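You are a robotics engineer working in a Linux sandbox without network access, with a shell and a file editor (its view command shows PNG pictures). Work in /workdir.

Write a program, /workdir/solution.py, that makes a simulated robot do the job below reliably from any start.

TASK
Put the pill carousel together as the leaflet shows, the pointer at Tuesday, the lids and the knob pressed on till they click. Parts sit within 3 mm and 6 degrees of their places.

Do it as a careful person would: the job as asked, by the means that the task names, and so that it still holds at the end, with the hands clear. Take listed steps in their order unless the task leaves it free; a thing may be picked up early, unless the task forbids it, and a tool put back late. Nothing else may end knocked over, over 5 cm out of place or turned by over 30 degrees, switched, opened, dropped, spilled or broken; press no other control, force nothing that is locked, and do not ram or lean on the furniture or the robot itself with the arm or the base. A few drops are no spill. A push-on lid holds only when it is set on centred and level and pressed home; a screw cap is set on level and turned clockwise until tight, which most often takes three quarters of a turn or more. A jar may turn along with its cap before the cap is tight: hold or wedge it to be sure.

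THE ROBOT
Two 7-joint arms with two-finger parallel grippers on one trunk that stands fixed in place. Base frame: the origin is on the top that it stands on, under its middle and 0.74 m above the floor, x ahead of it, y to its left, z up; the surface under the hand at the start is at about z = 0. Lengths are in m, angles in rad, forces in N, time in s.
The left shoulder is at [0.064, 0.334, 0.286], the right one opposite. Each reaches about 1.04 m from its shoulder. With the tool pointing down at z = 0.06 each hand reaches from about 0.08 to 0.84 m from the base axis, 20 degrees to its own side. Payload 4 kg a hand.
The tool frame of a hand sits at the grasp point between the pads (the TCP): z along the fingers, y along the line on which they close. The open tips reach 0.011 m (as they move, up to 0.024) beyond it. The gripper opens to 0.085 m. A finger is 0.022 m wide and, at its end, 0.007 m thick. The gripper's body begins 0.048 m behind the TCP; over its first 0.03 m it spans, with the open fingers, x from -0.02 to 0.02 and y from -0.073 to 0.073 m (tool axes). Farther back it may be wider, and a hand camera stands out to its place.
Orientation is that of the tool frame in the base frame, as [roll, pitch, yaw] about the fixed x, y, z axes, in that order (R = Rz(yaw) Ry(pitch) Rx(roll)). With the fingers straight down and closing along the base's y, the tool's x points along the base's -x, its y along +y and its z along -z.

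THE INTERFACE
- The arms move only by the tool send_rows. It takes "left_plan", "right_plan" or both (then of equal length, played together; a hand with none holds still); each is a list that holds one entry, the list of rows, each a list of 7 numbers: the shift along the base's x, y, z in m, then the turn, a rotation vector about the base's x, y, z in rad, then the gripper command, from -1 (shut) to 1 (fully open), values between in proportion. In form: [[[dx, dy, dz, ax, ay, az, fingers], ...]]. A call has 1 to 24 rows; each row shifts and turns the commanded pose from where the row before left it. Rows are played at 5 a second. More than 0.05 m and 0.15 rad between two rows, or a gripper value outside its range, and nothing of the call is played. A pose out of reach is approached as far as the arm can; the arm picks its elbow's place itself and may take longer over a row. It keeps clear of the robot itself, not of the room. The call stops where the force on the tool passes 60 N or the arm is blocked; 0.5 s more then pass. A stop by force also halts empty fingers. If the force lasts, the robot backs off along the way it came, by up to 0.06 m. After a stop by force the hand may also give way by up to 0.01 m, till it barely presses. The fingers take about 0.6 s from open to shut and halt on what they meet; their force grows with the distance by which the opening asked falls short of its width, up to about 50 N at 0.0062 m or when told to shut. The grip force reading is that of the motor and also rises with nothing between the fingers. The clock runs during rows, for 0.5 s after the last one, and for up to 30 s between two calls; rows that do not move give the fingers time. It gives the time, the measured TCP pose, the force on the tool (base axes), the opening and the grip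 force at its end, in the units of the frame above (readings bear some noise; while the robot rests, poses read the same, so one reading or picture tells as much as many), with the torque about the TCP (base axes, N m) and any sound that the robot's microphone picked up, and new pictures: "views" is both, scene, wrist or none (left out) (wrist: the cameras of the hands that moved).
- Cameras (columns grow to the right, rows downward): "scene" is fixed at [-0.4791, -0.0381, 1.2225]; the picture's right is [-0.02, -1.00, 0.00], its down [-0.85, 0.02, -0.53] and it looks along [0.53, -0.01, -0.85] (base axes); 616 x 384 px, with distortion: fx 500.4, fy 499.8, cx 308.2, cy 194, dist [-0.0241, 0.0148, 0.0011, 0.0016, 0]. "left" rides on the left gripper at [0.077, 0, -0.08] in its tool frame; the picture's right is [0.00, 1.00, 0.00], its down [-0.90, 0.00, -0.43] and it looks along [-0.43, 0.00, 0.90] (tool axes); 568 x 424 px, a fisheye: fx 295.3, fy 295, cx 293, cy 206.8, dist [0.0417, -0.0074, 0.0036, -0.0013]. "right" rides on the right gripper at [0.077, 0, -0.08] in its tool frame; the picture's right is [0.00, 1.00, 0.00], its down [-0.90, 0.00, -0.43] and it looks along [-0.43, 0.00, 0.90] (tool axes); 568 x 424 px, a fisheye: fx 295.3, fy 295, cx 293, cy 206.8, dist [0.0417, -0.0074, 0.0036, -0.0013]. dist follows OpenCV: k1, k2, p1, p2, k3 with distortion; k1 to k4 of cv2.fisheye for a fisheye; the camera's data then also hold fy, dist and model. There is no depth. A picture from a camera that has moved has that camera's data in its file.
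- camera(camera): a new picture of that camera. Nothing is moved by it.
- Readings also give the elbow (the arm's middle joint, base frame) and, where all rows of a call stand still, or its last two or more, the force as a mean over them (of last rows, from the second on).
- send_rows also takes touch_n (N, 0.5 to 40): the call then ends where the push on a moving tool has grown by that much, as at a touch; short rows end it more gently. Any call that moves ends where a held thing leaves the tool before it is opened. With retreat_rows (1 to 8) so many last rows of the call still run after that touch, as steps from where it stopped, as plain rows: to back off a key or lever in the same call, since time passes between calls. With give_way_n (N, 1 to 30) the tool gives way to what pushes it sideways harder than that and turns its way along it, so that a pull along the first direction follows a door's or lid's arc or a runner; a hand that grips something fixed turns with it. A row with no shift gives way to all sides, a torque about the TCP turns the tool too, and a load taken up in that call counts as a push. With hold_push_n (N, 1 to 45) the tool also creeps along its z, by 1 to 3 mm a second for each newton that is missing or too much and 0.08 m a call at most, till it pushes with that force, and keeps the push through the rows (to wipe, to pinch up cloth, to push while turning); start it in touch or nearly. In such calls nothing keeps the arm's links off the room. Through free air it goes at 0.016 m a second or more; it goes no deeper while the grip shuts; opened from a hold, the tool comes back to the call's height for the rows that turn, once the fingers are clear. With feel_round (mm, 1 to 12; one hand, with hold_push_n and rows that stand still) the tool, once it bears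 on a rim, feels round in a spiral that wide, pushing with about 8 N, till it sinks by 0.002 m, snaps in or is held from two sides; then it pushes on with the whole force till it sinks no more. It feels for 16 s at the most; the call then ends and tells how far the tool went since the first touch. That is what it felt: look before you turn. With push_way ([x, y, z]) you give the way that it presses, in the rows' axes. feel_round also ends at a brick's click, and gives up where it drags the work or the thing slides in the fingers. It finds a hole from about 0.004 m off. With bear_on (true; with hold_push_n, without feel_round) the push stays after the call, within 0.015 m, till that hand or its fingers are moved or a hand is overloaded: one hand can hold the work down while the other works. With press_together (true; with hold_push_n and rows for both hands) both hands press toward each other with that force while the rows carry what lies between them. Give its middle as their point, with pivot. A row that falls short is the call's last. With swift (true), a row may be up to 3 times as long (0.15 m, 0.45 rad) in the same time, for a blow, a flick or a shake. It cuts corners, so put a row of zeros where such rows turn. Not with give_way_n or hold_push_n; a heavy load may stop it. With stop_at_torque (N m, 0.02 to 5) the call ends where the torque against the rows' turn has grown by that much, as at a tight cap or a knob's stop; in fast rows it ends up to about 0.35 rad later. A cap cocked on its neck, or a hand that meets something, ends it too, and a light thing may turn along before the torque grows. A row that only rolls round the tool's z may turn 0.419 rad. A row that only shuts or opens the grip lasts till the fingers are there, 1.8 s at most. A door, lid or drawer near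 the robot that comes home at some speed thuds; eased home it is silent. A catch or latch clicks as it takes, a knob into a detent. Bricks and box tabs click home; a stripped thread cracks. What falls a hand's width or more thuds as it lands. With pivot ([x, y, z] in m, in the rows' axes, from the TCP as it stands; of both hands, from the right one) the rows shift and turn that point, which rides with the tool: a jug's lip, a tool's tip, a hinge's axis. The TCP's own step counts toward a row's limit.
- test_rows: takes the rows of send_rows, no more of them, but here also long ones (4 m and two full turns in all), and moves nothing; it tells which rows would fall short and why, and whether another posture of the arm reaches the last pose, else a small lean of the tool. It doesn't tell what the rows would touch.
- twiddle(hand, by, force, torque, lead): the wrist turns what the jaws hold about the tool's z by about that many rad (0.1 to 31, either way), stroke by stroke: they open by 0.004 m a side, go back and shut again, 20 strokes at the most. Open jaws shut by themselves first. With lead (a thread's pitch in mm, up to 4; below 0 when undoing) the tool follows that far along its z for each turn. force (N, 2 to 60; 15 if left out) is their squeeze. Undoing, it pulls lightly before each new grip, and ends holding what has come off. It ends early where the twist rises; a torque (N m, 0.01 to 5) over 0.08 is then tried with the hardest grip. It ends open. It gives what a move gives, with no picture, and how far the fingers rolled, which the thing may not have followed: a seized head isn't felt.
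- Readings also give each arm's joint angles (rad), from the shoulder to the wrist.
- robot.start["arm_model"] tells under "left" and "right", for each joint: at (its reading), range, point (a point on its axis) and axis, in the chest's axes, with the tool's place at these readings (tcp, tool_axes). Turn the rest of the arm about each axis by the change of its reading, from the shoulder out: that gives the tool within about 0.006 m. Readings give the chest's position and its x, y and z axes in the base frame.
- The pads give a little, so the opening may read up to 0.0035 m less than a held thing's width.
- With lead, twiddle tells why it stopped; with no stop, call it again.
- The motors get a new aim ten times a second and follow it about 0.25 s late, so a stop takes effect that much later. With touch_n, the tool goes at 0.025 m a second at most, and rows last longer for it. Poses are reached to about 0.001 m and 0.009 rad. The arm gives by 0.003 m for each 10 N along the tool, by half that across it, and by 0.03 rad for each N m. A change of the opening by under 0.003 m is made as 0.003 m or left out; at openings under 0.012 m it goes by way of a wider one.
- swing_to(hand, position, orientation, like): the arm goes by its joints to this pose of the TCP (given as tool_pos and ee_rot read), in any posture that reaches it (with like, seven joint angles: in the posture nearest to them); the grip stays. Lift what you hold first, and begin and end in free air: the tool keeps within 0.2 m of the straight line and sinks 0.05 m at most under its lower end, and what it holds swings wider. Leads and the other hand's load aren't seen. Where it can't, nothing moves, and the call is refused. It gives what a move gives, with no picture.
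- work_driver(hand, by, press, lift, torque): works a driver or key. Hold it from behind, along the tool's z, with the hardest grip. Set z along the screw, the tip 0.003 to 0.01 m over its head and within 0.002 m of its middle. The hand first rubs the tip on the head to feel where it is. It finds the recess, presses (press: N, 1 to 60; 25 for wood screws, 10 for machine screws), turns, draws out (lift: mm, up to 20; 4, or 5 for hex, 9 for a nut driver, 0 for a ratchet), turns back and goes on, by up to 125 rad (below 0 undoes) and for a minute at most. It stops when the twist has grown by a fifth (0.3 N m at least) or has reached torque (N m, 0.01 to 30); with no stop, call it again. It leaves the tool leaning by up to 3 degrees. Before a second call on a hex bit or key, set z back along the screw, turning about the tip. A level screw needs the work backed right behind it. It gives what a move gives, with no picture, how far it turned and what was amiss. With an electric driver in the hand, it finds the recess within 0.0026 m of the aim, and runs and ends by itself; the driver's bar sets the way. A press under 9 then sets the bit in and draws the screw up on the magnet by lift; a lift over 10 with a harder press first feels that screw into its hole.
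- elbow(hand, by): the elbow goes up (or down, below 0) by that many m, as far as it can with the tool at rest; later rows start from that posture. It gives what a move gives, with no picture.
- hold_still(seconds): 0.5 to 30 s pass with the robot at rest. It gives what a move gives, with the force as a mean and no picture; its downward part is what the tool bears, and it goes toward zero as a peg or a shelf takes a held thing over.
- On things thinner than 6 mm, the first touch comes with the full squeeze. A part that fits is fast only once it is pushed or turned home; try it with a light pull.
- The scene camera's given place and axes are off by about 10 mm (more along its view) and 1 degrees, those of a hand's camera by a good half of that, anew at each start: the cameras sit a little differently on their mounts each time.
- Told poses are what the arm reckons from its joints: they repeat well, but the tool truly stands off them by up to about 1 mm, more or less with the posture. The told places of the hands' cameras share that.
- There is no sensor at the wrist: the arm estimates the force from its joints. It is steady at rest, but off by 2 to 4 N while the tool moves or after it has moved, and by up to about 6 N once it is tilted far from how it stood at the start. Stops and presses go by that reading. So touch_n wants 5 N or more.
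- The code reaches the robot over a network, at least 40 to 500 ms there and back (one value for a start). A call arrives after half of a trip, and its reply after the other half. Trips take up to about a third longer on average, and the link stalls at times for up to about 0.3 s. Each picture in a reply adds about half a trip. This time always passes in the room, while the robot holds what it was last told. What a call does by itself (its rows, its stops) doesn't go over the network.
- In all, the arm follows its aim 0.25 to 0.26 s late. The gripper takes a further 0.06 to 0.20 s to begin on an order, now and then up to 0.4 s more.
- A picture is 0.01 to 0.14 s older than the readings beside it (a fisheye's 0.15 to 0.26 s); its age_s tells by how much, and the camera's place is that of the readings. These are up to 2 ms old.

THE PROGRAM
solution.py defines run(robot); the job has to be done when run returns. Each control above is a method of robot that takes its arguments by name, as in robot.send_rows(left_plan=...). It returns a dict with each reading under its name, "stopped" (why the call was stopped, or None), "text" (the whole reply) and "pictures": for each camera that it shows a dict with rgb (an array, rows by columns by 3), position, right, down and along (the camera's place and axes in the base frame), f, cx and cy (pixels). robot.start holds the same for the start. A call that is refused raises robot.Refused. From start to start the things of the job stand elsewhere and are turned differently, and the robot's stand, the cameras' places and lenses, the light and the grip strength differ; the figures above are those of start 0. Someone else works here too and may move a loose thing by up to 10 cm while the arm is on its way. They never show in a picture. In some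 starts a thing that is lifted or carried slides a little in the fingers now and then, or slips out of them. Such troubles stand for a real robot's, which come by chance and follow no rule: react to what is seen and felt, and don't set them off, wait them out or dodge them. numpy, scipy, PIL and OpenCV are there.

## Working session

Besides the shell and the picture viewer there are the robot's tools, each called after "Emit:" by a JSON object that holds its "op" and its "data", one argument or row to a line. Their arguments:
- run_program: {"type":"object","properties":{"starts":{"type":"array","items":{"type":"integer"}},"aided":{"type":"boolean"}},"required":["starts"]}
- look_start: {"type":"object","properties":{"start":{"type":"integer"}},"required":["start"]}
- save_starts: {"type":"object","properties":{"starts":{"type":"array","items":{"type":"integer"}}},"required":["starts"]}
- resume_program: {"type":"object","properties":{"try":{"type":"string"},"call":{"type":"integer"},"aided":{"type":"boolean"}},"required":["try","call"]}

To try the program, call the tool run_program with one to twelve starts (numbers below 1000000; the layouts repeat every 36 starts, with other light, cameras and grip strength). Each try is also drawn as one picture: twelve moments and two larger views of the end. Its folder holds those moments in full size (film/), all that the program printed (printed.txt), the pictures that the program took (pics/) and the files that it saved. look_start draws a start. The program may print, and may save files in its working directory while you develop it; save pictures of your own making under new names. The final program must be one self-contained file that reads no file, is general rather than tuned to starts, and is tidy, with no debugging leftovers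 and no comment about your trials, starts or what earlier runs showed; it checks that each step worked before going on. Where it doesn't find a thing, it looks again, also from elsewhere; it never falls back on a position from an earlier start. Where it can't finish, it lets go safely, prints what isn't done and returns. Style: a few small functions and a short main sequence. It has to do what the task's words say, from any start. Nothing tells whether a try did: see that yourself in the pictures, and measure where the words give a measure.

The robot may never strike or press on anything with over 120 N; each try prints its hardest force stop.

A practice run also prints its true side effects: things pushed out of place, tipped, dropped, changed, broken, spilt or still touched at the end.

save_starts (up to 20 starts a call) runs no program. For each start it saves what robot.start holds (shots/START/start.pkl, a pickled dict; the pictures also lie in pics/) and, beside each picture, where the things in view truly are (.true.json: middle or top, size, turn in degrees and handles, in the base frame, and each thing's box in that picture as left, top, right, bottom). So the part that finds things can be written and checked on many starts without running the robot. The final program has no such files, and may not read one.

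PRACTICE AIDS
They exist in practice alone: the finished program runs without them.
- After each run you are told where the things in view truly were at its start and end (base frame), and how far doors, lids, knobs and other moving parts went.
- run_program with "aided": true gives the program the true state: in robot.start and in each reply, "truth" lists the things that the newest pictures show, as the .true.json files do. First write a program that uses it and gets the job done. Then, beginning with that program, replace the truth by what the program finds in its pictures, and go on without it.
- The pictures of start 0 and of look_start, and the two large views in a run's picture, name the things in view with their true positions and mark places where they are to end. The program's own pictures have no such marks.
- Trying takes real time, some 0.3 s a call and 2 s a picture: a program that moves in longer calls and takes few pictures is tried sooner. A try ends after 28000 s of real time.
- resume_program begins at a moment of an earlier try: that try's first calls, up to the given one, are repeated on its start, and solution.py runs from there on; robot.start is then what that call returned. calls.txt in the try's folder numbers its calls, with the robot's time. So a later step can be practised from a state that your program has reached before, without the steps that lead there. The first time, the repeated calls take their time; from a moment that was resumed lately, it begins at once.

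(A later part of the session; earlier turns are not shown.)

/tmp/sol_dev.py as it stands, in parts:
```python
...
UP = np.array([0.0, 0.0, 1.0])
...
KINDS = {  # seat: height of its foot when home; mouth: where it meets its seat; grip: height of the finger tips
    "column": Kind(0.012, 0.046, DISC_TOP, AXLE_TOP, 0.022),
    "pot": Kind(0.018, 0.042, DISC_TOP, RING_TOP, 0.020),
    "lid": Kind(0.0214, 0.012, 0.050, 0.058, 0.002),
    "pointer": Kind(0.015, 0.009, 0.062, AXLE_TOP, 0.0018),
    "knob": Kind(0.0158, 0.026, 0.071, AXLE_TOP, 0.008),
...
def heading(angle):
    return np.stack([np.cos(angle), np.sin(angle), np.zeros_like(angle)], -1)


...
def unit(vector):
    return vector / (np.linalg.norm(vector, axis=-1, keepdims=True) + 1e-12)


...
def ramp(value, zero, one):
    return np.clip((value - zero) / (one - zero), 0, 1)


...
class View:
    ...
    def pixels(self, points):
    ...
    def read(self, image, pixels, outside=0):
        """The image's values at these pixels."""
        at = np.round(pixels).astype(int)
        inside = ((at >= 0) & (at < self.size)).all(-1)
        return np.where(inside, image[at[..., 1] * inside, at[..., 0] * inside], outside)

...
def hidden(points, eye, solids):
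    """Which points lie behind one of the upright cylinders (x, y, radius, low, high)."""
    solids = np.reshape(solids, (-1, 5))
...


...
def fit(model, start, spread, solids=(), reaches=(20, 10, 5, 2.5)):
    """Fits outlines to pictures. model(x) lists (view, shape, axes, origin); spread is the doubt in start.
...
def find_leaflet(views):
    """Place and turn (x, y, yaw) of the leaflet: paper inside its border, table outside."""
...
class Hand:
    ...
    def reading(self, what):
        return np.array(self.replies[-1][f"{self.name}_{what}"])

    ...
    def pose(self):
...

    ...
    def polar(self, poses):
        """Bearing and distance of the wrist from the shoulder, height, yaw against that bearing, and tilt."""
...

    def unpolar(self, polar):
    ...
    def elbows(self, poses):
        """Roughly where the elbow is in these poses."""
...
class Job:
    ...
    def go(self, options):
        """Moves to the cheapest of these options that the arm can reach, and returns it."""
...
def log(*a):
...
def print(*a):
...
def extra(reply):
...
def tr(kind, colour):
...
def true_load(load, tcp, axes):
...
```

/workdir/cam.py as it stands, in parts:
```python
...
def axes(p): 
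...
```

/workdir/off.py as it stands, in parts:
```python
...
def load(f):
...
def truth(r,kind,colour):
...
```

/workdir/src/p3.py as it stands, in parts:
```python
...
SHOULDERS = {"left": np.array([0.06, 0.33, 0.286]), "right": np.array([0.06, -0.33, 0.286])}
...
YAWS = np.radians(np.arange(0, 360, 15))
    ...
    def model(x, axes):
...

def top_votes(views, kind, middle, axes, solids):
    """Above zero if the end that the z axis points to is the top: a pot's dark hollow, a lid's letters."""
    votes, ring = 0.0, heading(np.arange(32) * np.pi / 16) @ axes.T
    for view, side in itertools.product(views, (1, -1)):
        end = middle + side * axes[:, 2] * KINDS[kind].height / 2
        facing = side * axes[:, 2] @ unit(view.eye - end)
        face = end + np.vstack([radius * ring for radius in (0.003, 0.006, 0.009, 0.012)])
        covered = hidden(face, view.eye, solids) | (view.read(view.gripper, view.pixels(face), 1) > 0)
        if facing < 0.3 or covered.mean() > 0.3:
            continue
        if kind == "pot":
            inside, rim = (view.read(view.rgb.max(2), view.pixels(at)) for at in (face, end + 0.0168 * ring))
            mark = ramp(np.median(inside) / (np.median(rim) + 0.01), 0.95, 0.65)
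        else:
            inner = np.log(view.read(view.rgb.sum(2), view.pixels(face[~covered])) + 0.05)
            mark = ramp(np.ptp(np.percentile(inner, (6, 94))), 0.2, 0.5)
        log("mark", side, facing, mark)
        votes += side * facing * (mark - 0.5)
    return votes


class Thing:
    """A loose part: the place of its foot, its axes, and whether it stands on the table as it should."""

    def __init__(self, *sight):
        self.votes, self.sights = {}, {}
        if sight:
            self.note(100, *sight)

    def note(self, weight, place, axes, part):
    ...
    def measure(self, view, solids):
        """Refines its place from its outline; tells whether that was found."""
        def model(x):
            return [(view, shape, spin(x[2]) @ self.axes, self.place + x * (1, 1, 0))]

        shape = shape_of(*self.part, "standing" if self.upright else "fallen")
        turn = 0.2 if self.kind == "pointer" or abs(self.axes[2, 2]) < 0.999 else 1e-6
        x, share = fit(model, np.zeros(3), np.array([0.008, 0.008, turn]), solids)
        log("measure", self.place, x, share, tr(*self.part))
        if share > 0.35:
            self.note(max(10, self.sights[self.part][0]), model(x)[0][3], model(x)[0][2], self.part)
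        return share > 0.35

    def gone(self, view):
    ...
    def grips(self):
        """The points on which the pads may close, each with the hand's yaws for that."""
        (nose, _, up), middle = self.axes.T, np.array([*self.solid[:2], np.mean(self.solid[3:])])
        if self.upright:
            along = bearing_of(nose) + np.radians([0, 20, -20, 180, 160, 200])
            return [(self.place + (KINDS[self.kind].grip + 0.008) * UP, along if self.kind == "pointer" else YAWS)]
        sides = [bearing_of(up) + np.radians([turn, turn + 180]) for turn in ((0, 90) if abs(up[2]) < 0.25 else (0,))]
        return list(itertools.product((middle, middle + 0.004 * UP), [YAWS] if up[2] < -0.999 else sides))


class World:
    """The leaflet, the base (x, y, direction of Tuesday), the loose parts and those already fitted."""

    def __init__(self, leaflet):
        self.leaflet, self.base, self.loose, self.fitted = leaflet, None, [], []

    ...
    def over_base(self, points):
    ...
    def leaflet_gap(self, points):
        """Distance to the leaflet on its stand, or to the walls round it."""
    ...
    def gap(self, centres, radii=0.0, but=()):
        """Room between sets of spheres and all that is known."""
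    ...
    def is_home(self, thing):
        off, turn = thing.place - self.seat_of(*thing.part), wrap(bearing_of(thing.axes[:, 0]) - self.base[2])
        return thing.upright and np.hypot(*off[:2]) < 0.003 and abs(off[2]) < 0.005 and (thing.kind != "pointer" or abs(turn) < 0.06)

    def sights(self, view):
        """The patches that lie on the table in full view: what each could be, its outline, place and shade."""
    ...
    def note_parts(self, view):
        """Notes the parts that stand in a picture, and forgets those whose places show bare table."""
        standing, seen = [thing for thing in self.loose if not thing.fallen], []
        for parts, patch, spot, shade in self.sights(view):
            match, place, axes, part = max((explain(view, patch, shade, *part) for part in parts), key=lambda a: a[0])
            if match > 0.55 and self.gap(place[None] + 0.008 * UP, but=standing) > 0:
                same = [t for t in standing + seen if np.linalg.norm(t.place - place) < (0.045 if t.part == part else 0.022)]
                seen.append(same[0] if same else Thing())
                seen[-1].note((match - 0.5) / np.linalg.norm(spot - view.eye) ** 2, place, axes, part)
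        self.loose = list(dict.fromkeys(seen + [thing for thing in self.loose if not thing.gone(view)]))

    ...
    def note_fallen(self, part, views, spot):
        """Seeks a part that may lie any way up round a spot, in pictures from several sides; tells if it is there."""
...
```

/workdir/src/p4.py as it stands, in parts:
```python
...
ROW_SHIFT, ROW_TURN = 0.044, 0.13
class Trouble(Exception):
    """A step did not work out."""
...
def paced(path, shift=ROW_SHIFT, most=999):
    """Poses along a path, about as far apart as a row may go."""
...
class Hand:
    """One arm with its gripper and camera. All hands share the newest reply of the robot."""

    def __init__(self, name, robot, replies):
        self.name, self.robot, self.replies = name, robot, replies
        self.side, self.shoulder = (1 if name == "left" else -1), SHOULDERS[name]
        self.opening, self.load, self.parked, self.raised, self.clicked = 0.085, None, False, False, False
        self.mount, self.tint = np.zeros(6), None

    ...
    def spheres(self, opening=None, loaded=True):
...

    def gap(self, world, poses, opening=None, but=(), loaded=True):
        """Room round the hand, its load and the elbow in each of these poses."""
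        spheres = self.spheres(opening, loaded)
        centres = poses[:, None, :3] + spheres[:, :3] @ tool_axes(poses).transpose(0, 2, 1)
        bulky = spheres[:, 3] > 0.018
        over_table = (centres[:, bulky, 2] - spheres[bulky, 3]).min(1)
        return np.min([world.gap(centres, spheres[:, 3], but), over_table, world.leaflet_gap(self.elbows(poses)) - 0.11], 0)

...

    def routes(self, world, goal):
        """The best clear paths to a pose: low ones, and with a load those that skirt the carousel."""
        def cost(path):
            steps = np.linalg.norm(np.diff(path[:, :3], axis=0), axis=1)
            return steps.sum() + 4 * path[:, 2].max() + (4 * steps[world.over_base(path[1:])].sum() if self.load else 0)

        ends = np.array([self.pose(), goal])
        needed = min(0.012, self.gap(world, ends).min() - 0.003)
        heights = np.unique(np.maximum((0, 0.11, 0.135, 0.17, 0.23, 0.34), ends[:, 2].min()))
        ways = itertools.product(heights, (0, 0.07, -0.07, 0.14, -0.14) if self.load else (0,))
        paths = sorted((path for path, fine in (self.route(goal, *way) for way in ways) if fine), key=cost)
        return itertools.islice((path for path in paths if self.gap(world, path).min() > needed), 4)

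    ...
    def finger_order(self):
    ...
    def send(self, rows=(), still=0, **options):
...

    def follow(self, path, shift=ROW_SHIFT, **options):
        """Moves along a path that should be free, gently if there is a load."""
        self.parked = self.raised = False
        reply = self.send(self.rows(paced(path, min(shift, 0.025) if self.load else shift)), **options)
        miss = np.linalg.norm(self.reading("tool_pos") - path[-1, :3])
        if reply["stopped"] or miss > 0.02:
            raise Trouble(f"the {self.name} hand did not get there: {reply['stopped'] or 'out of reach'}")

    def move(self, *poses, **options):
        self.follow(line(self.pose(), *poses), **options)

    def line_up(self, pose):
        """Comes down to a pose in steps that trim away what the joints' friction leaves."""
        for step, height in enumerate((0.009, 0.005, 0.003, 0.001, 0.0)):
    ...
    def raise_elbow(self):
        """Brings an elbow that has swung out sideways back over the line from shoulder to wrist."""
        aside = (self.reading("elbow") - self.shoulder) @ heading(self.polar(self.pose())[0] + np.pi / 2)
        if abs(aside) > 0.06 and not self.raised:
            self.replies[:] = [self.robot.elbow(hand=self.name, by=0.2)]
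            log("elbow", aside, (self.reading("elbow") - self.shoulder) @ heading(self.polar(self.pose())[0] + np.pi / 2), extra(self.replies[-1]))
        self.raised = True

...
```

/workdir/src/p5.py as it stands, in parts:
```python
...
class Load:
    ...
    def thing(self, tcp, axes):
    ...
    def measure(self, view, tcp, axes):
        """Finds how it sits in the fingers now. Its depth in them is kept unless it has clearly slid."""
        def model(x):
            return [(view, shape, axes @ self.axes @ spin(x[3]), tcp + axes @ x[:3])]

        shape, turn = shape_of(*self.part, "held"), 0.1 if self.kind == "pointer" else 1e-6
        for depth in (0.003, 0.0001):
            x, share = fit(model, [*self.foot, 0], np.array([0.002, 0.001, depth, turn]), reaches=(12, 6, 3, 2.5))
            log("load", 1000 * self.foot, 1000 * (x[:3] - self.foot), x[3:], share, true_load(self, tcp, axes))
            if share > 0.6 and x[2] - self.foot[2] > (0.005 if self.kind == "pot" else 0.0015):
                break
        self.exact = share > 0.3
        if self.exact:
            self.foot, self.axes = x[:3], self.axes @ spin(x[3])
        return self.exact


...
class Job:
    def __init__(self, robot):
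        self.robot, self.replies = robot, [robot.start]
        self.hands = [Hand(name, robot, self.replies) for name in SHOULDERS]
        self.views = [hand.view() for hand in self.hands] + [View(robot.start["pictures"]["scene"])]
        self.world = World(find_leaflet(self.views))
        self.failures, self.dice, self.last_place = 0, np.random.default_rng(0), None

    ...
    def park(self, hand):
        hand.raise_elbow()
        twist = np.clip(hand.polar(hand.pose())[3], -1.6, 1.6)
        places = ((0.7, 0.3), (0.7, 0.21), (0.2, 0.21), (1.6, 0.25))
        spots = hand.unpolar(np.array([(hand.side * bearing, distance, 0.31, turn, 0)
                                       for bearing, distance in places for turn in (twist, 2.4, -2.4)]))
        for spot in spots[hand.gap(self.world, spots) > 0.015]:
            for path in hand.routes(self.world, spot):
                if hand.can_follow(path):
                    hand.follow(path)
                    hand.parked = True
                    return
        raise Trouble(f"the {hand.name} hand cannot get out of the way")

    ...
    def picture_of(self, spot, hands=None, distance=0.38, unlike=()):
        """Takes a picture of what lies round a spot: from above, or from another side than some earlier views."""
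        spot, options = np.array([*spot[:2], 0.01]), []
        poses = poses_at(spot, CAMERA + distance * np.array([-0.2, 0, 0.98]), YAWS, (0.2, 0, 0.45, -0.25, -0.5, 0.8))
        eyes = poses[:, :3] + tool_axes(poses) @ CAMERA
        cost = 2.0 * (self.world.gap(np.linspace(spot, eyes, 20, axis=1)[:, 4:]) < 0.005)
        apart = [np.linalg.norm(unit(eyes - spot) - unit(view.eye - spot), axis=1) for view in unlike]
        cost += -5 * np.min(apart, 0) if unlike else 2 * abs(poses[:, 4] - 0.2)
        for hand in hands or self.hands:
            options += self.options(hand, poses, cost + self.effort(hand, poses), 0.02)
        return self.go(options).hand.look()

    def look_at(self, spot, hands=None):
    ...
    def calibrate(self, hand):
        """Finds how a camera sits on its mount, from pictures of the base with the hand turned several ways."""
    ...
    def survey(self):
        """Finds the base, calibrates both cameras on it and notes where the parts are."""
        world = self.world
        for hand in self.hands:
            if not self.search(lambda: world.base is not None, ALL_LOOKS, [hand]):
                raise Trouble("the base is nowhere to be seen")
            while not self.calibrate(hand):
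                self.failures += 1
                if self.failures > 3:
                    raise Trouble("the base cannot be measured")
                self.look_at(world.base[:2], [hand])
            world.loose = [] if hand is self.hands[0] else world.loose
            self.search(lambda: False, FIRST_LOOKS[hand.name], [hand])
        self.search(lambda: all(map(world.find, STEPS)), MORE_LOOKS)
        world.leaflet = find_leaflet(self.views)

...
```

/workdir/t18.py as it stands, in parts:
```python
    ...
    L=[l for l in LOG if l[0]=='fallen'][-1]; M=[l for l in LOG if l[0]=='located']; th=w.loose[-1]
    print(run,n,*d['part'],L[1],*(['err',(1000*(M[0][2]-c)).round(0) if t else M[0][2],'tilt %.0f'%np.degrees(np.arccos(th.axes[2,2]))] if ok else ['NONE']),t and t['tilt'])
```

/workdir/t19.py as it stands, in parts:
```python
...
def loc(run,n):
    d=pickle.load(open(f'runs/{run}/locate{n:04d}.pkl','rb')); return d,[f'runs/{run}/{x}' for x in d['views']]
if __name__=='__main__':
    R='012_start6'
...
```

```bash
cd /workdir && python3 - <<'EOF'
s=open('src/p3.py').read()
old=s[s.index('def top_votes('):s.index('class Thing:')]
new='''def top_votes(views, kind, middle, axes, solids):
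    """Above zero if the end that the z axis points to is the top: a pot's dark hollow, a lid's lettered face."""
    votes, radius, ring = 0.0, KINDS[kind].radius, heading(np.arange(48) * np.pi / 24) @ axes.T
    for view, side in itertools.product(views, (1, -1)):
        end = middle + side * axes[:, 2] * KINDS[kind].height / 2
        facing = side * axes[:, 2] @ unit(view.eye - end)
        face = end + np.vstack([r * ring for r in np.arange(0.003, 0.0125, 0.0015)])
        covered = hidden(face, view.eye, solids) | (view.read(view.gripper, view.pixels(face), 1) > 0)
        if facing > 0.3 and covered.mean() < 0.3:
            light = np.log(view.rgb.sum(2) + 0.05)
            rim, within = (np.median(view.read(light, view.pixels(end + (radius - r) * ring))) for r in (0.0012, 0.005))
            detail = cv2.GaussianBlur(light, (0, 0), 0.9) - cv2.GaussianBlur(light, (0, 0), 2.5)
            letters = view.read(detail, view.pixels(face[~covered])).std()
            mark = ramp(rim - within, 0.05, 0.45) if kind == "pot" else ramp(letters - (rim - within) / 4, 0.0, 0.07)
            log("mark", side, facing, mark)
            votes += side * facing * (mark - 0.5)
    return votes


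'''
s=s.replace(old,new)
s=s.replace('''        x, share = fit(model, np.zeros(3), np.array([0.008, 0.008, turn]), solids)
        log("measure", self.place, x, share, tr(*self.part))
        if share > 0.35:
            self.note(max(10, self.sights[self.part][0]), model(x)[0][3], model(x)[0][2], self.part)
        return share > 0.35
''','''        reaches, enough = ((6, 4, 2.5), 0.3) if self.fallen else ((20, 10, 5, 2.5), 0.45)
        x, share = fit(model, np.zeros(3), np.array([0.008, 0.008, turn]), solids, reaches)
        log("measure", self.place, x, share, tr(*self.part))
        if share > enough:
            self.note(max(10, self.sights[self.part][0]), model(x)[0][3], model(x)[0][2], self.part)
        return share > enough
''')
s=s.replace('''turn = 0.2 if self.kind == "pointer" or abs(self.axes[2, 2]) < 0.999 else 1e-6''','''turn = 0.2 if self.kind == "pointer" or abs(self.axes[2, 2]) < 0.85 else 1e-6''')
s=s.replace('''[YAWS] if up[2] < -0.999 else sides))''','''[YAWS] if abs(up[2]) > 0.85 and self.kind != "pointer" else sides))''')
open('src/p3.py','w').write(s)
s=open('src/p5.py').read()
old=s[s.index("        for depth in (0.003, 0.0001):"):s.index("        if self.exact:\n            self.foot")]
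new='''        slid, kept = (fit(model, [*self.foot, 0], np.array([0.002, 0.001, depth, turn]), reaches=(12, 6, 3, 2.5))
                      for depth in (0.003, 0.0001))
        log("load", 1000 * self.foot, 1000 * (slid[0][:3] - self.foot), slid[1], 1000 * (kept[0][:3] - self.foot), kept[1], kept[0][3], true_load(self, tcp, axes))
        deeper = slid[0][2] - self.foot[2] > (0.005 if self.kind == "pot" else 0.0015)
        x, share = slid if slid[1] > kept[1] + (-0.05 if deeper else 0.2) else kept
        self.exact = share > 0.45
'''
s=s.replace(old,new)
open('src/p5.py','w').write(s)
EOF
cat > t27.py <<'EOF'
# re-run note_fallen on saved locate calls
exec(open('t19.py').read().split("if __name__")[0])
import sys
LOG=[]; log=lambda *a: LOG.append(a)
def world_of(d):
    w=World(d['leaflet']); w.base=d['base']; w.fitted=d['fitted']
    for p,a,part,votes in d['loose']: t=Thing(p,a,part); t.votes[part]=votes; w.loose.append(t)
    return w
if __name__=='__main__':
  for f in sorted(sum((glob.glob(f'runs/{a}.pkl') for a in sys.argv[1:]),[])):
    d,fs=loc(f.split('/')[1],int(f[-8:-4])); rs=[load(x) for x in fs]; w=world_of(d); LOG.clear()
    ok=w.note_fallen(d['part'],[x[2] for x in rs],d['spot']); t=([q for q in (truth(x[0],*d['part']) for x in rs) if q]+[None])[0]
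    L=[l for l in LOG if l[0]=='fallen'][-1]; M=[l for l in LOG if l[0]=='located']; th=w.loose[-1]
    print(f[5:-4].replace('_start','/').replace('locate',''),*d['part'],L[1][:3],*(['err',(1000*(M[0][2]-t['centre'])).round(0) if t else M[0][2].round(3),'tilt %.0f'%np.degrees(np.arccos(th.axes[2,2])),'z %.3f'%th.place[2]] if ok else ['NONE']),t and t['tilt'],[round(float(l[3]),1) for l in LOG if l[0]=='mark'])
EOF
python3 t27.py '012*/locate*'; grep "go\|elbow" runs/012_start0/log.txt | tail -4; tail -8 runs/012_start0/calls.txt | cut -c1-250; cat t16.py | head -30
```

```text
012/3/0078 column grey [(0.71, 0), (0.71, 180), (0.7, 0)] err [-1.  0.  1.] tilt 0 z 0.000 0 []
012/3/0320 lid orange [(0.89, 178), (0.89, 3), (0.89, 177)] err [-0.  0. -1.] tilt 0 z 0.000 0 [1.0, 1.0, 1.0, 0.9]
012/3/0355 lid orange [(0.96, 90), (0.96, 90), (0.96, 90)] err [-1.  0.  1.] tilt 90 z 0.022 90 [0.0, 0.0]
012/3/0387 lid orange [(0.98, 179), (0.98, 1), (0.98, 178)] err [-1. -0.  0.] tilt 0 z 0.000 0 [1.0, 0.8, 0.7, 1.0]
012/3/0421 lid orange [(0.96, 91), (0.96, 91), (0.95, 90)] err [-1.  1.  1.] tilt 91 z 0.022 90 [0.6, 0.0]
012/3/0453 lid orange [(0.94, 7), (0.94, 5), (0.94, 175)] err [-1.  0.  1.] tilt 180 z 0.013 180 [0.0, 0.0, 0.0, 0.0]
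012/3/0484 lid orange [(0.95, 92), (0.95, 89), (0.94, 90)] err [-1. -0.  2.] tilt 92 z 0.023 90 [0.0, 0.4]
012/3/0516 lid orange [(0.97, 178), (0.97, 2), (0.97, 177)] err [-0.  1.  0.] tilt 0 z 0.000 0 [1.0, 1.0, 0.7, 1.0]
012/3/0548 lid orange [(0.96, 90), (0.95, 91), (0.95, 89)] err [-1.  1.  1.] tilt 90 z 0.022 90 [0.5, 0.0]
012/3/0580 lid orange [(0.89, 6), (0.88, 2), (0.88, 174)] err [-1.  1.  1.] tilt 180 z 0.013 180 [0.0, 0.0, 0.0, 0.0]
012/3/0609 lid orange [(0.88, 5), (0.88, 175), (0.87, 176)] err [-1.  0.  0.] tilt 180 z 0.012 180 [0.0, 0.0, 0.0, 0.0]
012/3/0639 lid orange [(0.94, 89), (0.93, 91), (0.92, 89)] err [-1.  1.  2.] tilt 91 z 0.023 90 [0.5, 0.0]
012/3/0675 lid orange [(0.94, 178), (0.94, 2), (0.92, 8)] err [-0.  0.  1.] tilt 180 z 0.013 180 [0.0, 0.0, 0.0, 0.0]
012/6/0361 lid pink [(0.39, 17), (0.39, 163), (0.38, 19)] NONE None []
012/6/0454 lid pink [(0.43, 13), (0.43, 13), (0.43, 13)] err [ 0.31 -0.09  0.06] tilt 13 z 0.054 None [1.0, 1.0, 1.0, 1.0]
012/6/0479 lid pink [(0.51, 17), (0.51, 163), (0.5, 164)] err [ 0.311 -0.09   0.059] tilt 17 z 0.053 None [1.0, 1.0, 1.0, 1.0]
012/6/0512 lid pink [(0.47, 15), (0.47, 165), (0.47, 16)] err [ 0.31  -0.09   0.059] tilt 15 z 0.053 None [1.0, 1.0, 1.0, 1.0]
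012/6/0558 lid pink [(0.75, 176), (0.71, 176), (0.68, 5)] err [0.286 0.16  0.005] tilt 180 z 0.011 None [0.0, 0.0, 0.0, 0.0]
[21 29s] go left 1.7576 [0.2712 0.2112 0.213  0.7854 0.8   ] 0.213
[24 35s] elbow -0.0637 -0.0277 ['left hand out of reach, approached as far as the arm can: row 1']
[25 35s] go left 0.0455 [0.1382 0.1582 0.2964 0.7854 0.2   ] 0.2964
[30 45s] elbow 0.2349 0.0774 ['left hand out of reach, approached as far as the arm can: row 1', 'stops so far: 1']
25 34.8 s test_rows
26 36.4 s send_rows
27 37.6 s send_rows
28 38.0 s test_rows
29 42.6 s send_rows
30 45.3 s elbow
31 45.5 s test_rows
32 48.1 s send_rows
exec(open('off.py').read())
np.set_printoptions(precision=2)
import sys
D=[]
for run in sys.argv[1:]:
  for f in sorted(glob.glob(run+'/view*.pkl')):
    r=pickle.load(open(f,'rb')); h=Hand(r['hand'],None,[r['reply']]); p=h.polar(h.pose()); e=h.reading('elbow')-h.shoulder
    D.append([np.cross(heading(p[0]),e)[2],e@heading(p[0]),np.sin(p[4])*np.sin(p[3]),p[1],p[3],backed(h.pose(),WRIST)[2],h.side,p[0]])
D=np.array(D); print(len(D))
A=np.c_[D[:,2],D[:,4],D[:,6],D[:,7],np.ones(len(D))]; c=np.linalg.lstsq(A,D[:,0],rcond=None)[0]; print('lat',c,np.percentile(abs(D[:,0]-A@c),[50,90,99,100]),np.percentile(abs(D[:,0]),[50,90,99,100]))
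A=np.c_[D[:,3],D[:,5],np.ones(len(D))]; c=np.linalg.lstsq(A,D[:,1],rcond=None)[0]; print('rad',c,np.percentile(abs(D[:,1]-A@c),[50,90,99,100]))
print(D[abs(D[:,2])>.42][:,[0,2,3,4]][:20])
```

```bash
cd /workdir && cat > t28.py <<'EOF'
exec(open('off.py').read())
np.set_printoptions(precision=3)
fs=sorted(glob.glob('runs/012_start0/view*.pkl'))
for f in fs[-3:]:
    r,h,v=load(f); w=World(r['leaflet']); p=h.pose()
    print(f[-9:],r['leaflet'],'polar',h.polar(p),'elbow',h.reading('elbow'),'model',h.elbows(p[None])[0],'wallgap',w.leaflet_gap(h.reading('elbow')),'J',h.reading('joint angles'))
w.base=r['base']
print('shoulder gap',w.leaflet_gap(h.shoulder+.3*UP))
twist=np.clip(h.polar(p)[3],-1.6,1.6)
spots=h.unpolar(np.array([(b,d,.31,t,0) for b,d in ((0.7, 0.3), (0.7, 0.21), (0.2, 0.21), (1.6, 0.25)) for t in (twist,2.4,-2.4)]))
print(h.gap(w,spots).round(3), w.leaflet_gap(h.elbows(spots)).round(2))
EOF
python3 t28.py; tail -5 runs/012_start0/log.txt | cut -c1-250; cat runs/012_start0/printed.txt | tail -3
```

```text
0019l.pkl [0.421 0.011 0.828] polar [-1.16   0.533  0.19   2.209  0.002] elbow [0.087 0.067 0.613] model [0.157 0.105 0.636] wallgap 0.42499299832105186 J [ 1.494  0.672  0.6    1.379 -0.384  1.211 -1.909]
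0023l.pkl [0.421 0.011 0.828] polar [-1.378  0.281  0.213  2.163  0.799] elbow [0.019 0.207 0.686] model [-0.127  0.2    0.636] wallgap 0.29178481367738407 J [ 1.95   0.302  0.712  2.32   0.595  1.061 -2.428]
0027l.pkl [0.421 0.011 0.828] polar [-1.409  0.218  0.296  2.193  0.199] elbow [0.077 0.413 0.698] model [-0.004  0.375  0.636] wallgap 0.1766171849174139 J [ 1.71  -0.208  0.244  2.091  0.206  1.384 -2.311]
shoulder gap 0.23886115116865891
[-0.125 -0.112 -0.11  -0.036 -0.023 -0.021  0.004  0.003  0.017 -0.021 -0.013 -0.007] [0.24 0.24 0.24 0.23 0.23 0.23 0.2  0.2  0.2  0.27 0.27 0.27]
[24 35s] elbow -0.0637 -0.0277 ['left hand out of reach, approached as far as the arm can: row 1']
[25 35s] go left 0.0455 [0.1382 0.1582 0.2964 0.7854 0.2   ] 0.2964
[29 43s] !! stopped in row 16 (left hand): the arm was blocked (upper arm on something outside); the commanded pose is now the measured one ['the left upper arm leant on something, up to 28 N', 'stops so far: 1']
Stopped: the left hand did not get there: stopped in row 16 (left hand): the arm was blocked (upper arm on something outside); the commanded pose is now the measured one. Not fitted: grey column, green pot, yellow pot, orange pot, red pot, pink pot, 
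[30 45s] elbow 0.2349 0.0774 ['left hand out of reach, approached as far as the arm can: row 1', 'stops so far: 1']
real 56 cpu 2
```

View /workdir/runs/012_start0/film.png

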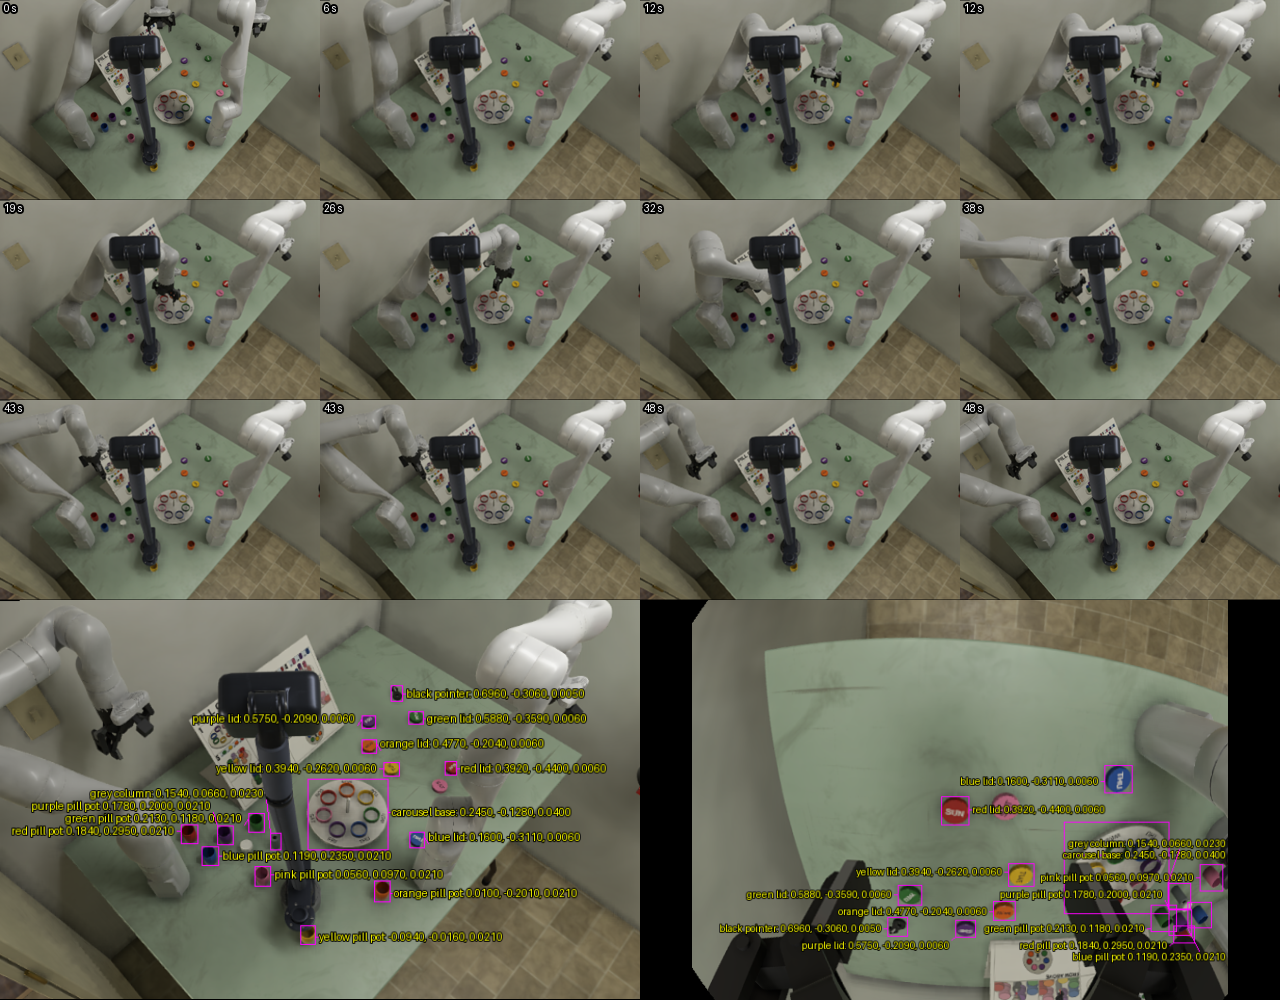

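```bash
cd /workdir && grep -B8 -A4 "198 362s. feel" runs/012_start4/log.txt | cut -c1-210 | sed 's/  */ /g'; grep -h "\] measure" runs/012_start4/log.txt | sed -n '2p;4p;6p;8p;10p;12p;14p;16p;25p' | sed 's/  */ /g' | cut -c1-170; grep -h "\] touch" runs/012_start[346]/log.txt | sed 's/.*touch *\[ *//; s/\].*//' | awk '{printf "%.1f ", $3}'
```

```text
[189 343s] width 0.036 0.032 20.1 [-0.426 0.6897 -0.193 ]
[191 345s] go left 2.0077 [ 0.4065 0.1869 0.0987 5.236 -0.55 ] 0.0988
[193 350s] load [14.7322 0. 38.4748] [-2.1511 -0.3898 0.8047] [0.] 0.86 [17.1, 0.1, 37.0, 0]
[193 350s] load [14.7322 0. 38.4748] [-1.3676 -0.4085 0.0063] [0.] 0.8542 [17.1, 0.1, 37.0, 0]
[193 350s] base [0.361 0.1317 0.0011 3.1564] 0.6714
[196 354s] lined up 1 [0.2682 0.2329 4.9084]
[197 356s] touch [ 0.3682 0.0329 12.5084] [-0.7 -0.9 1.6]
[198 362s] !! stopped in row 4 (left hand): it sank and bears again, or is held from two sides; the commanded pose is now the measured one ['the left tool went since the first touch: [-0.0018, 0.0034, -0.0123]'
[198 362s] feel [-1.2318 3.6329 0.0084] [-0.6 -1.8 1.1] ['the left tool went since the first touch: [-0.0018, 0.0034, -0.0123]']
[201 366s] base [0.3608 0.132 0.0011 3.1587] 0.6232
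[201 366s] measure [0.4202 0.1618 0.016 ] [-0.0009 0.0011 0. ] 0.8205 ([0.421, 0.161, 0.037], [0.016, 0.058], 117.0, 0)
[201 366s] ===== pot blue
[202 366s] go left 0.6643 [0.43 0.4669 0.1129 0. 0. ] 0.17
[82 152s] measure [0.3604 0.1333 0.016 ] [-0.0013 0.0001 -0. ] 0.9341 ([0.361, 0.132, 0.039], [0.016, 0.062], -91.0, 0)
[103 190s] measure [0.3185 0.1839 0.016 ] [-0.0016 -0.0002 0. ] 0.481 ([0.319, 0.183, 0.037], [0.016, 0.058], 75.0, 0)
[122 224s] measure [0.2941 0.132 0.016 ] [0.002 0.0006 0. ] 0.4737 ([0.296, 0.131, 0.037], [0.016, 0.058], 125.0, 0)
[140 257s] measure [0.3206 0.0807 0.016 ] [0.0007 0.0002 0. ] 0.6625 ([0.322, 0.08, 0.037], [0.016, 0.058], 77.0, 0)
[160 294s] measure [0.3769 0.0694 0.016 ] [-0.0007 0.0002 -0. ] 0.6582 ([0.377, 0.069, 0.037], [0.016, 0.058], 136.0, 0)
[182 331s] measure [0.4211 0.1057 0.016 ] [-0.0002 0. -0. ] 0.7179 ([0.421, 0.105, 0.037], [0.016, 0.058], 167.0, 0)
[201 366s] measure [0.4202 0.1618 0.016 ] [-0.0009 0.0011 0. ] 0.8205 ([0.421, 0.161, 0.037], [0.016, 0.058], 117.0, 0)
[218 396s] measure [0.3742 0.1977 0.016 ] [ 0.0007 -0.0006 0. ] 0.7308 ([0.376, 0.196, 0.037], [0.016, 0.058], 54.0, 0)
[411 706s] measure [0.3609 0.1337 0.062 ] [-0.0006 -0.0003 -0.0289] 0.72 ([0.346, 0.132, 0.067], [0.062, 0.071], -91.0, 0)
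-0.4 -0.2 0.5 0.1 0.4 -0.0 -0.2 -0.4 1.2 1.4 -0.2 0.1 0.0 0.2 0.1 -0.3 12.5 0.1 1.5 1.4 0.7 0.9 0.5 1.2 0.7 -0.1 1.7 0.2 0.2 0.2 0.2 0.2 -0.0 -0.0 -0.1 1.3 1.1 1.5 1.2 4.8 
```

```bash
cd /workdir && cat > t29.py <<'EOF'
import re,sys,numpy as np
np.set_printoptions(precision=1,suppress=True)
num=lambda s:[float(x) for x in re.findall(r'-?\d+\.?\d*(?:e-?\d+)?',s)]
for run in sys.argv[1:]:
    L=open(run+'/log.txt').read().split('\n'); print('##',run[5:]); go=None
    for i,l in enumerate(L):
        if '=====' in l: part=l.split('=====')[1]
        if '] go ' in l: go=l.split()[3][0],num(l.split('] go')[1])[5]
        if '] load' in l and '] load' not in L[i+1] and 'None' not in l:
            n=num(l.split('] load')[1]); foot=np.array(n[:3]); true=np.array(n[-4:-1]); kept=np.array(n[3:6] if len(n)<15 else n[7:10])
            if 'pointer' in part: continue
            if abs(go[1])>.1 or '-a' in sys.argv[0]: print(part,go,'hover err',(foot-true)[[0,2]],'inhand err',(foot+kept-true)[:2],end=' |')
            else: print('%s%.1f/%.1f'%(go[0],(foot-true)[0],(foot+kept-true)[0]),end=' ')
    print()
EOF
python3 t29.py runs/012_start[346]
```

```text
## 012_start3
r0.6/-1.4 l-1.0/-1.5  pot yellow ('r', -0.302) hover err [ 1.  -0.2] inhand err [-1.6  1.2] |l-0.2/-1.1  pot red ('l', -0.298) hover err [-0.8  0.1] inhand err [-2.2 -0.5] |l-0.9/-1.5 l-0.0/-1.0 r-0.3/-1.9 r-0.3/-1.2 l-0.3/-0.7 
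## 012_start4
 column grey ('l', -0.298) hover err [-2.5  0.9] inhand err [-3.  -1.4] |r1.1/0.8 l-1.2/-2.4  pot orange ('l', -0.304) hover err [-0.8  0.3] inhand err [-2.2 -0.7] |r0.9/0.0 l-2.1/-1.7  pot purple ('l', -0.55) hover err [-2.4  1.5] inhand err [-3.7 -0.5] |l-1.6/-1.6 r0.7/0.6 r0.8/1.0 r1.5/1.1 l0.1/-2.2 l-1.3/-0.4 l-1.7/-1.9 
## 012_start6
r-1.2/-1.3 r-0.8/-1.1 r-0.8/-1.2 r-0.7/0.0 l0.4/0.3 l1.4/1.0 l1.1/0.6 l0.1/0.2 r-0.3/-0.6 r-0.3/-1.1 r-0.8/-0.4  lid red ('r', -0.304) hover err [-0.4  0.1] inhand err [-0.9 -0.3] |
```

```bash
cd /workdir && python3 - <<'EOF'
import re
s=open('src/p3.py').read()
s=s.replace('''    def __init__(self, leaflet):
        self.leaflet, self.base, self.loose, self.fitted = leaflet, None, [], []''','''    def __init__(self, leaflet=None):
        self.leaflet, self.base, self.loose, self.fitted = leaflet, None, [], []''')
s=s.replace("np.hypot(*off[:2]) < 0.003 and","np.hypot(*off[:2]) < 0.004 and")
open('src/p3.py','w').write(s)

s=open('src/p4.py').read()
s=s.replace('''    def __init__(self, name, robot, replies):
        self.name, self.robot, self.replies = name, robot, replies''','''    def __init__(self, name, robot, replies, world):
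        self.name, self.robot, self.replies, self.world = name, robot, replies, world''')
s=s.replace("def gap(self, world, poses,","def gap(self, poses,").replace("def routes(self, world, goal)","def routes(self, goal)")
s=s.replace("self.gap(world, ","self.gap(")
s=s.replace('''        return np.min([world.gap(centres, spheres[:, 3], but), over_table, world.leaflet_gap(self.elbows(poses)) - 0.11], 0)''',
'''        from_walls = self.world.leaflet_gap(self.elbows(poses)) - 0.11
        return np.min([self.world.gap(centres, spheres[:, 3], but), over_table, from_walls], 0)''')
s=s.replace("steps[world.over_base(","steps[self.world.over_base(")
old=s[s.index('    def follow(self'):s.index('    def move(self')]
new='''    def follow(self, path, shift=ROW_SHIFT, **options):
        """Moves along a path that should be free: gently with a load, and in pieces while the elbow is near a wall."""
        poses, self.parked = paced(path, min(shift, 0.025) if self.load else shift), False
        while len(poses):
            count = int(max((self.world.leaflet_gap(self.reading("elbow")) - 0.1) / 0.015, 5))
            piece, poses, self.raised = poses[:count], poses[count:], False
            reply = self.send(self.rows(piece), **options)
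            if reply["stopped"] or np.linalg.norm(self.reading("tool_pos") - piece[-1, :3]) > 0.02:
                raise Trouble(f"the {self.name} hand did not get there: {reply['stopped'] or 'out of reach'}")
            if len(poses):
                self.raise_elbow()

'''
s=s.replace(old,new)
s=s.replace('''bearing + np.pi / 2), extra(self.replies[-1]))''','''bearing + np.pi / 2))''').replace('''+ np.pi / 2), extra(self.replies[-1]))''','''+ np.pi / 2), self.world.leaflet_gap(self.reading("elbow")))''')
open('src/p4.py','w').write(s)

s=open('src/p5.py').read()
s=s.replace('''        self.robot, self.replies = robot, [robot.start]
        self.hands = [Hand(name, robot, self.replies) for name in SHOULDERS]
''','''        self.robot, self.replies, self.world = robot, [robot.start], World()
        self.hands = [Hand(name, robot, self.replies, self.world) for name in SHOULDERS]
''')
s=s.replace("        self.world = World(find_leaflet(self.views))\n","        self.world.leaflet = find_leaflet(self.views)\n")
s=re.sub(r"hand\.(gap|routes)\((self\.)?world, ",r"hand.\1(",s)
s=s.replace('''        places = ((0.7, 0.3), (0.7, 0.21), (0.2, 0.21), (1.6, 0.25))''','''        places = ((0.7, 0.3), (0.3, 0.28), (0.7, 0.22), (-0.2, 0.28), (0.2, 0.21), (-0.6, 0.28), (1.6, 0.25))''')
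s=s.replace('''for turn in (twist, 2.4, -2.4)]))''','''for turn in (twist, np.copysign(2.4, twist))]))''')
s=s.replace('''        spot, options = np.array([*spot[:2], 0.01]), []
''','''        spot, options = np.array([*spot[:2], 0.01]), []
        if self.world.leaflet_gap(spot) < -0.04:
            raise Trouble("that spot is out of sight")
''')
s=s.replace('''            while not self.calibrate(hand):
                self.failures += 1
                if self.failures > 3:
                    raise Trouble("the base cannot be measured")
                self.look_at(world.base[:2], [hand])
''','''            for self.failures in range(5):
                with contextlib.suppress(Trouble):
                    if self.calibrate(hand):
                        break
                    self.look_at(world.base[:2], [hand])
            else:
                raise Trouble("the base cannot be measured")
''')
open('src/p5.py','w').write(s)
s=open('off.py').read()
s=s.replace("h=Hand(r['hand'],None,[r['reply']]);","h=Hand(r['hand'],None,[r['reply']],World(r['leaflet']));")
open('off.py','w').write(s)
EOF
cat > src/exp.py <<'EOF'


# ---- injected slips
_X = {"left": None, "rng": None, "count": {}}
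_take = Job.take
def _exp_take(self, thing):
    _X["rng"] = rng = _X["rng"] or np.random.default_rng(int(1e4 * self.robot.start["left_tool_pos"][0]) + EXP_SEED)
    p = EXP_P[thing.kind] * (_X["count"].get(thing.part, 0) < 1)
    _X["left"] = int(rng.integers(1, 34)) if rng.random() < p else None
    return _take(self, thing)
Job.take = _exp_take
_send = Hand.send
def _exp_send(self, rows=(), still=0, **options):
    rows = list(rows)
    if self.load is None or _X["left"] is None or not rows or "touch_n" in options:
        return _send(self, rows, still, **options)
    if len(rows) < _X["left"]:
        _X["left"] -= len(rows)
        return _send(self, rows, still, **options)
    k, _X["left"] = _X["left"] - 1, None
    _X["count"][self.load.part] = 1
    wide = self.finger_order() + 2 * 0.011 / 0.085
    _send(self, [r if i < k else r[:6] + [wide] for i, r in enumerate(rows[:k + 3])] + [[0.0] * 6 + [wide]])
    reply = _send(self, still=3)
    log("DROP", self.load.part, self.pose(), np.linalg.norm(self.pose()[:2] - self.world.base[:2]))
    self.replies[:] = [dict(reply, stopped="the held thing left the tool")]
    return self.replies[-1]
Hand.send = _exp_send
EXP_SEED, EXP_P = 0, dict(column=0.8, pot=0.5, lid=0.4, pointer=0.9, knob=0.9)
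EOF
grep -n "world, " src/p4.py src/p5.py | grep -v "= self.world\|self.world,\|def __init__" ; sh build.sh dev exp
```

```text
1455 solution.py
```

Emit:
{"op": "run_program", "data": {
  "starts": [0,6,8,9],
  "aided": true
}}

```text
start 0: the program ran to its end; ended at 356 s after 396 calls; force stops 0; side effects: none; picture: runs/013_start0/film.png
truly, at the start (base frame, m): carousel base middle [0.245, -0.128, 0.04], turned 37.0 degrees; red pill pot middle [0.184, 0.295, 0.021], turned 140.0 degrees; orange pill pot middle [0.01, -0.201, 0.021], turned 167.0 degrees; yellow pill pot middle [-0.094, -0.016, 0.021], turned 45.0 degrees; green pill pot middle [0.213, 0.118, 0.021], turned -120.0 degrees; blue pill pot middle [0.119, 0.235, 0.021], turned -94.0 degrees; purple pill pot middle [0.178, 0.2, 0.021], turned 148.0 degrees; pink pill pot middle [0.056, 0.097, 0.021], turned 32.0 degrees; grey column middle [0.154, 0.066, 0.023], turned 88.0 degrees; black pointer middle [0.696, -0.306, 0.005], turned 102.0 degrees; red lid middle [0.392, -0.44, 0.006], turned 129.0 degrees; orange lid middle [0.477, -0.204, 0.006], turned -49.0 degrees; yellow lid middle [0.394, -0.262, 0.006], turned 37.0 degrees; green lid middle [0.588, -0.359, 0.006], turned 5.0 degrees; blue lid middle [0.16, -0.311, 0.006], turned 58.0 degrees; purple lid middle [0.575, -0.209, 0.006], turned -45.0 degrees
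truly, at the end (base frame, m): carousel base middle [0.245, -0.128, 0.04], turned 37.0 degrees; red pill pot middle [0.184, 0.295, 0.021], turned 140.0 degrees; orange pill pot middle [0.01, -0.201, 0.021], turned 167.0 degrees; yellow pill pot middle [-0.094, -0.016, 0.021], turned 45.0 degrees; green pill pot middle [0.229, -0.191, 0.037], turned -135.0 degrees; blue pill pot middle [0.119, 0.235, 0.021], turned -94.0 degrees; purple pill pot middle [0.178, 0.2, 0.021], turned 148.0 degrees; pink pill pot middle [0.056, 0.097, 0.021], turned 32.0 degrees; grey column middle [0.246, -0.128, 0.039], turned 67.0 degrees; black pointer middle [0.696, -0.306, 0.005], turned 102.0 degrees; red lid middle [0.392, -0.44, 0.006], turned 129.0 degrees; orange lid middle [0.477, -0.204, 0.006], turned -49.0 degrees; yellow lid middle [0.394, -0.262, 0.006], turned 37.0 degrees; green lid middle [0.588, -0.359, 0.006], turned 5.0 degrees; blue lid middle [0.16, -0.311, 0.006], turned 58.0 degrees; purple lid middle [0.575, -0.209, 0.006], turned -45.0 degrees
real 564 cpu 34

start 6: the program ran to its end; ended at 1740 s after 1074 calls; force stops 0; side effects: none; picture: runs/013_start6/film.png
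truly, at the start (base frame, m): carousel base middle [0.251, -0.054, 0.04], turned -99.0 degrees; red pill pot middle [0.41, 0.295, 0.021], turned -151.0 degrees; orange pill pot middle [0.097, 0.143, 0.021], turned -175.0 degrees; yellow pill pot middle [0.444, -0.057, 0.021], turned 34.0 degrees; green pill pot middle [0.409, 0.175, 0.021], turned -144.0 degrees; blue pill pot middle [0.331, 0.342, 0.021], turned 15.0 degrees; purple pill pot middle [0.281, 0.161, 0.021], turned 102.0 degrees; pink pill pot middle [0.426, 0.048, 0.021], turned -30.0 degrees; grey column middle [0.24, 0.272, 0.023], turned 109.0 degrees; black pointer middle [0.538, -0.325, 0.005], turned -165.0 degrees; red lid middle [0.279, -0.288, 0.006], turned 19.0 degrees; orange lid middle [0.435, -0.227, 0.006], turned 44.0 degrees; yellow lid middle [0.325, -0.22, 0.006], turned -90.0 degrees; green lid middle [0.454, -0.394, 0.006], turned -180.0 degrees; blue lid middle [0.155, -0.282, 0.006], turned 50.0 degrees; purple lid middle [0.365, -0.326, 0.006], turned 16.0 degrees
truly, at the end (base frame, m): carousel base middle [0.234, 0.033, 0.04], turned -99.0 degrees; red pill pot middle [0.239, -0.033, 0.037], turned 104.0 degrees; orange pill pot middle [0.185, -0.011, 0.037], turned -60.0 degrees; yellow pill pot middle [0.169, 0.043, 0.037], turned 104.0 degrees; green pill pot middle [0.201, 0.091, 0.037], turned -109.0 degrees; blue pill pot middle [0.259, 0.094, 0.037], turned 59.0 degrees; purple pill pot middle [0.297, 0.053, 0.037], turned 88.0 degrees; pink pill pot middle [0.289, -0.005, 0.037], turned -62.0 degrees; grey column middle [0.234, 0.033, 0.039], turned 118.0 degrees; black pointer middle [0.218, 0.035, 0.067], turned 80.0 degrees; red lid middle [0.239, -0.033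, 0.056], turned 36.0 degrees; orange lid middle [0.185, -0.011, 0.056], turned 164.0 degrees; yellow lid middle [0.169, 0.043, 0.056], turned 60.0 degrees; green lid middle [0.201, 0.091, 0.056], turned -120.0 degrees; blue lid middle [0.259, 0.094, 0.056], turned -25.0 degrees; purple lid middle [0.297, 0.053, 0.056], turned 46.0 degrees
real 1998 cpu 128

start 8: the program ran to its end; ended at 458 s after 247 calls; force stops 0; side effects: none; picture: runs/013_start8/film.png
truly, at the start (base frame, m): carousel base middle [0.212, -0.01, 0.04], turned 87.0 degrees; red pill pot middle [0.437, 0.141, 0.021], turned -43.0 degrees; orange pill pot middle [0.403, 0.384, 0.021], turned -63.0 degrees; yellow pill pot middle [0.387, 0.292, 0.021], turned -16.0 degrees; green pill pot middle [0.061, 0.157, 0.021], turned -74.0 degrees; blue pill pot middle [0.371, -0.093, 0.021], turned 71.0 degrees; purple pill pot middle [0.244, 0.174, 0.021], turned -172.0 degrees; pink pill pot middle [0.494, 0.256, 0.021], turned -168.0 degrees; grey column middle [0.395, 0.208, 0.023], turned 69.0 degrees; black pointer middle [0.484, -0.384, 0.005], turned -130.0 degrees; red lid middle [0.144, -0.19, 0.006], turned -95.0 degrees; orange lid middle [0.467, -0.211, 0.006], turned 95.0 degrees; yellow lid middle [0.364, -0.204, 0.006], turned 76.0 degrees; green lid middle [0.238, -0.434, 0.006], turned -52.0 degrees; blue lid middle [0.257, -0.185, 0.006], turned -98.0 degrees; purple lid middle [0.437, -0.297, 0.006], turned -105.0 degrees
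truly, at the end (base frame, m): carousel base middle [0.212, -0.01, 0.04], turned 87.0 degrees; red pill pot middle [0.437, 0.141, 0.021], turned -43.0 degrees; orange pill pot middle [0.403, 0.384, 0.021], turned -63.0 degrees; yellow pill pot middle [0.387, 0.292, 0.021], turned -16.0 degrees; green pill pot middle [0.061, 0.157, 0.021], turned -74.0 degrees; blue pill pot middle [0.371, -0.093, 0.021], turned 71.0 degrees; purple pill pot middle [0.244, 0.174, 0.021], turned -172.0 degrees; pink pill pot middle [0.494, 0.256, 0.021], turned -168.0 degrees; grey column middle [0.185, -0.022, 0.039], turned 18.0 degrees; black pointer middle [0.484, -0.384, 0.005], turned -130.0 degrees; red lid middle [0.144, -0.19, 0.006], turned -95.0 degrees; orange lid middle [0.467, -0.211, 0.006], turned 95.0 degrees; yellow lid middle [0.364, -0.204, 0.006], turned 76.0 degrees; blue lid middle [0.257, -0.185, 0.006], turned -98.0 degrees; purple lid middle [0.437, -0.297, 0.006], turned -105.0 degrees; white knob middle [0.463, -0.107, 0.013], turned 19.0 degrees
real 497 cpu 42

start 9: the program ran to its end; ended at 945 s after 573 calls; force stops 0; side effects: none; picture: runs/013_start9/film.png
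truly, at the start (base frame, m): carousel base middle [0.339, 0.034, 0.04], turned 175.0 degrees; red pill pot middle [0.436, 0.332, 0.021], turned -88.0 degrees; orange pill pot middle [0.397, 0.407, 0.021], turned 78.0 degrees; yellow pill pot middle [0.332, 0.33, 0.021], turned 66.0 degrees; green pill pot middle [0.148, 0.288, 0.021], turned -87.0 degrees; blue pill pot middle [0.163, 0.069, 0.021], turned 130.0 degrees; purple pill pot middle [0.231, 0.279, 0.021], turned -35.0 degrees; pink pill pot middle [0.251, 0.37, 0.021], turned -178.0 degrees; grey column middle [0.364, 0.222, 0.023], turned -171.0 degrees; black pointer middle [0.382, -0.331, 0.005], turned 93.0 degrees; red lid middle [0.242, -0.252, 0.006], turned -96.0 degrees; orange lid middle [0.473, -0.234, 0.006], turned -31.0 degrees; yellow lid middle [0.273, -0.175, 0.006], turned -97.0 degrees; green lid middle [0.441, -0.398, 0.006], turned -96.0 degrees; blue lid middle [0.121, -0.097, 0.006], turned -75.0 degrees; purple lid middle [0.378, -0.222, 0.006], turned -81.0 degrees
truly, at the end (base frame, m): carousel base middle [0.34, 0.035, 0.04], turned 175.0 degrees; red pill pot middle [0.275, 0.025, 0.037], turned -147.0 degrees; orange pill pot middle [0.292, 0.081, 0.037], turned -87.0 degrees; yellow pill pot middle [0.345, 0.101, 0.037], turned 35.0 degrees; green pill pot middle [0.395, 0.072, 0.037], turned -97.0 degrees; blue pill pot middle [0.402, 0.015, 0.037], turned 56.0 degrees; purple pill pot middle [0.363, -0.026, 0.037], turned -65.0 degrees; pink pill pot middle [0.307, -0.022, 0.037], turned -59.0 degrees; grey column middle [0.339, 0.035, 0.039], turned 159.0 degrees; black pointer middle [0.382, -0.331, 0.005], turned 93.0 degrees; red lid middle [0.275, 0.025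, 0.056], turned -140.0 degrees; orange lid middle [0.292, 0.081, 0.056], turned 44.0 degrees; yellow lid middle [0.345, 0.101, 0.056], turned -62.0 degrees; green lid middle [0.395, 0.072, 0.056], turned -36.0 degrees; blue lid middle [0.373, 0.04, 0.038], turned -163.0 degrees; purple lid middle [0.363, -0.026, 0.056], turned -21.0 degrees
real 1244 cpu 52
```

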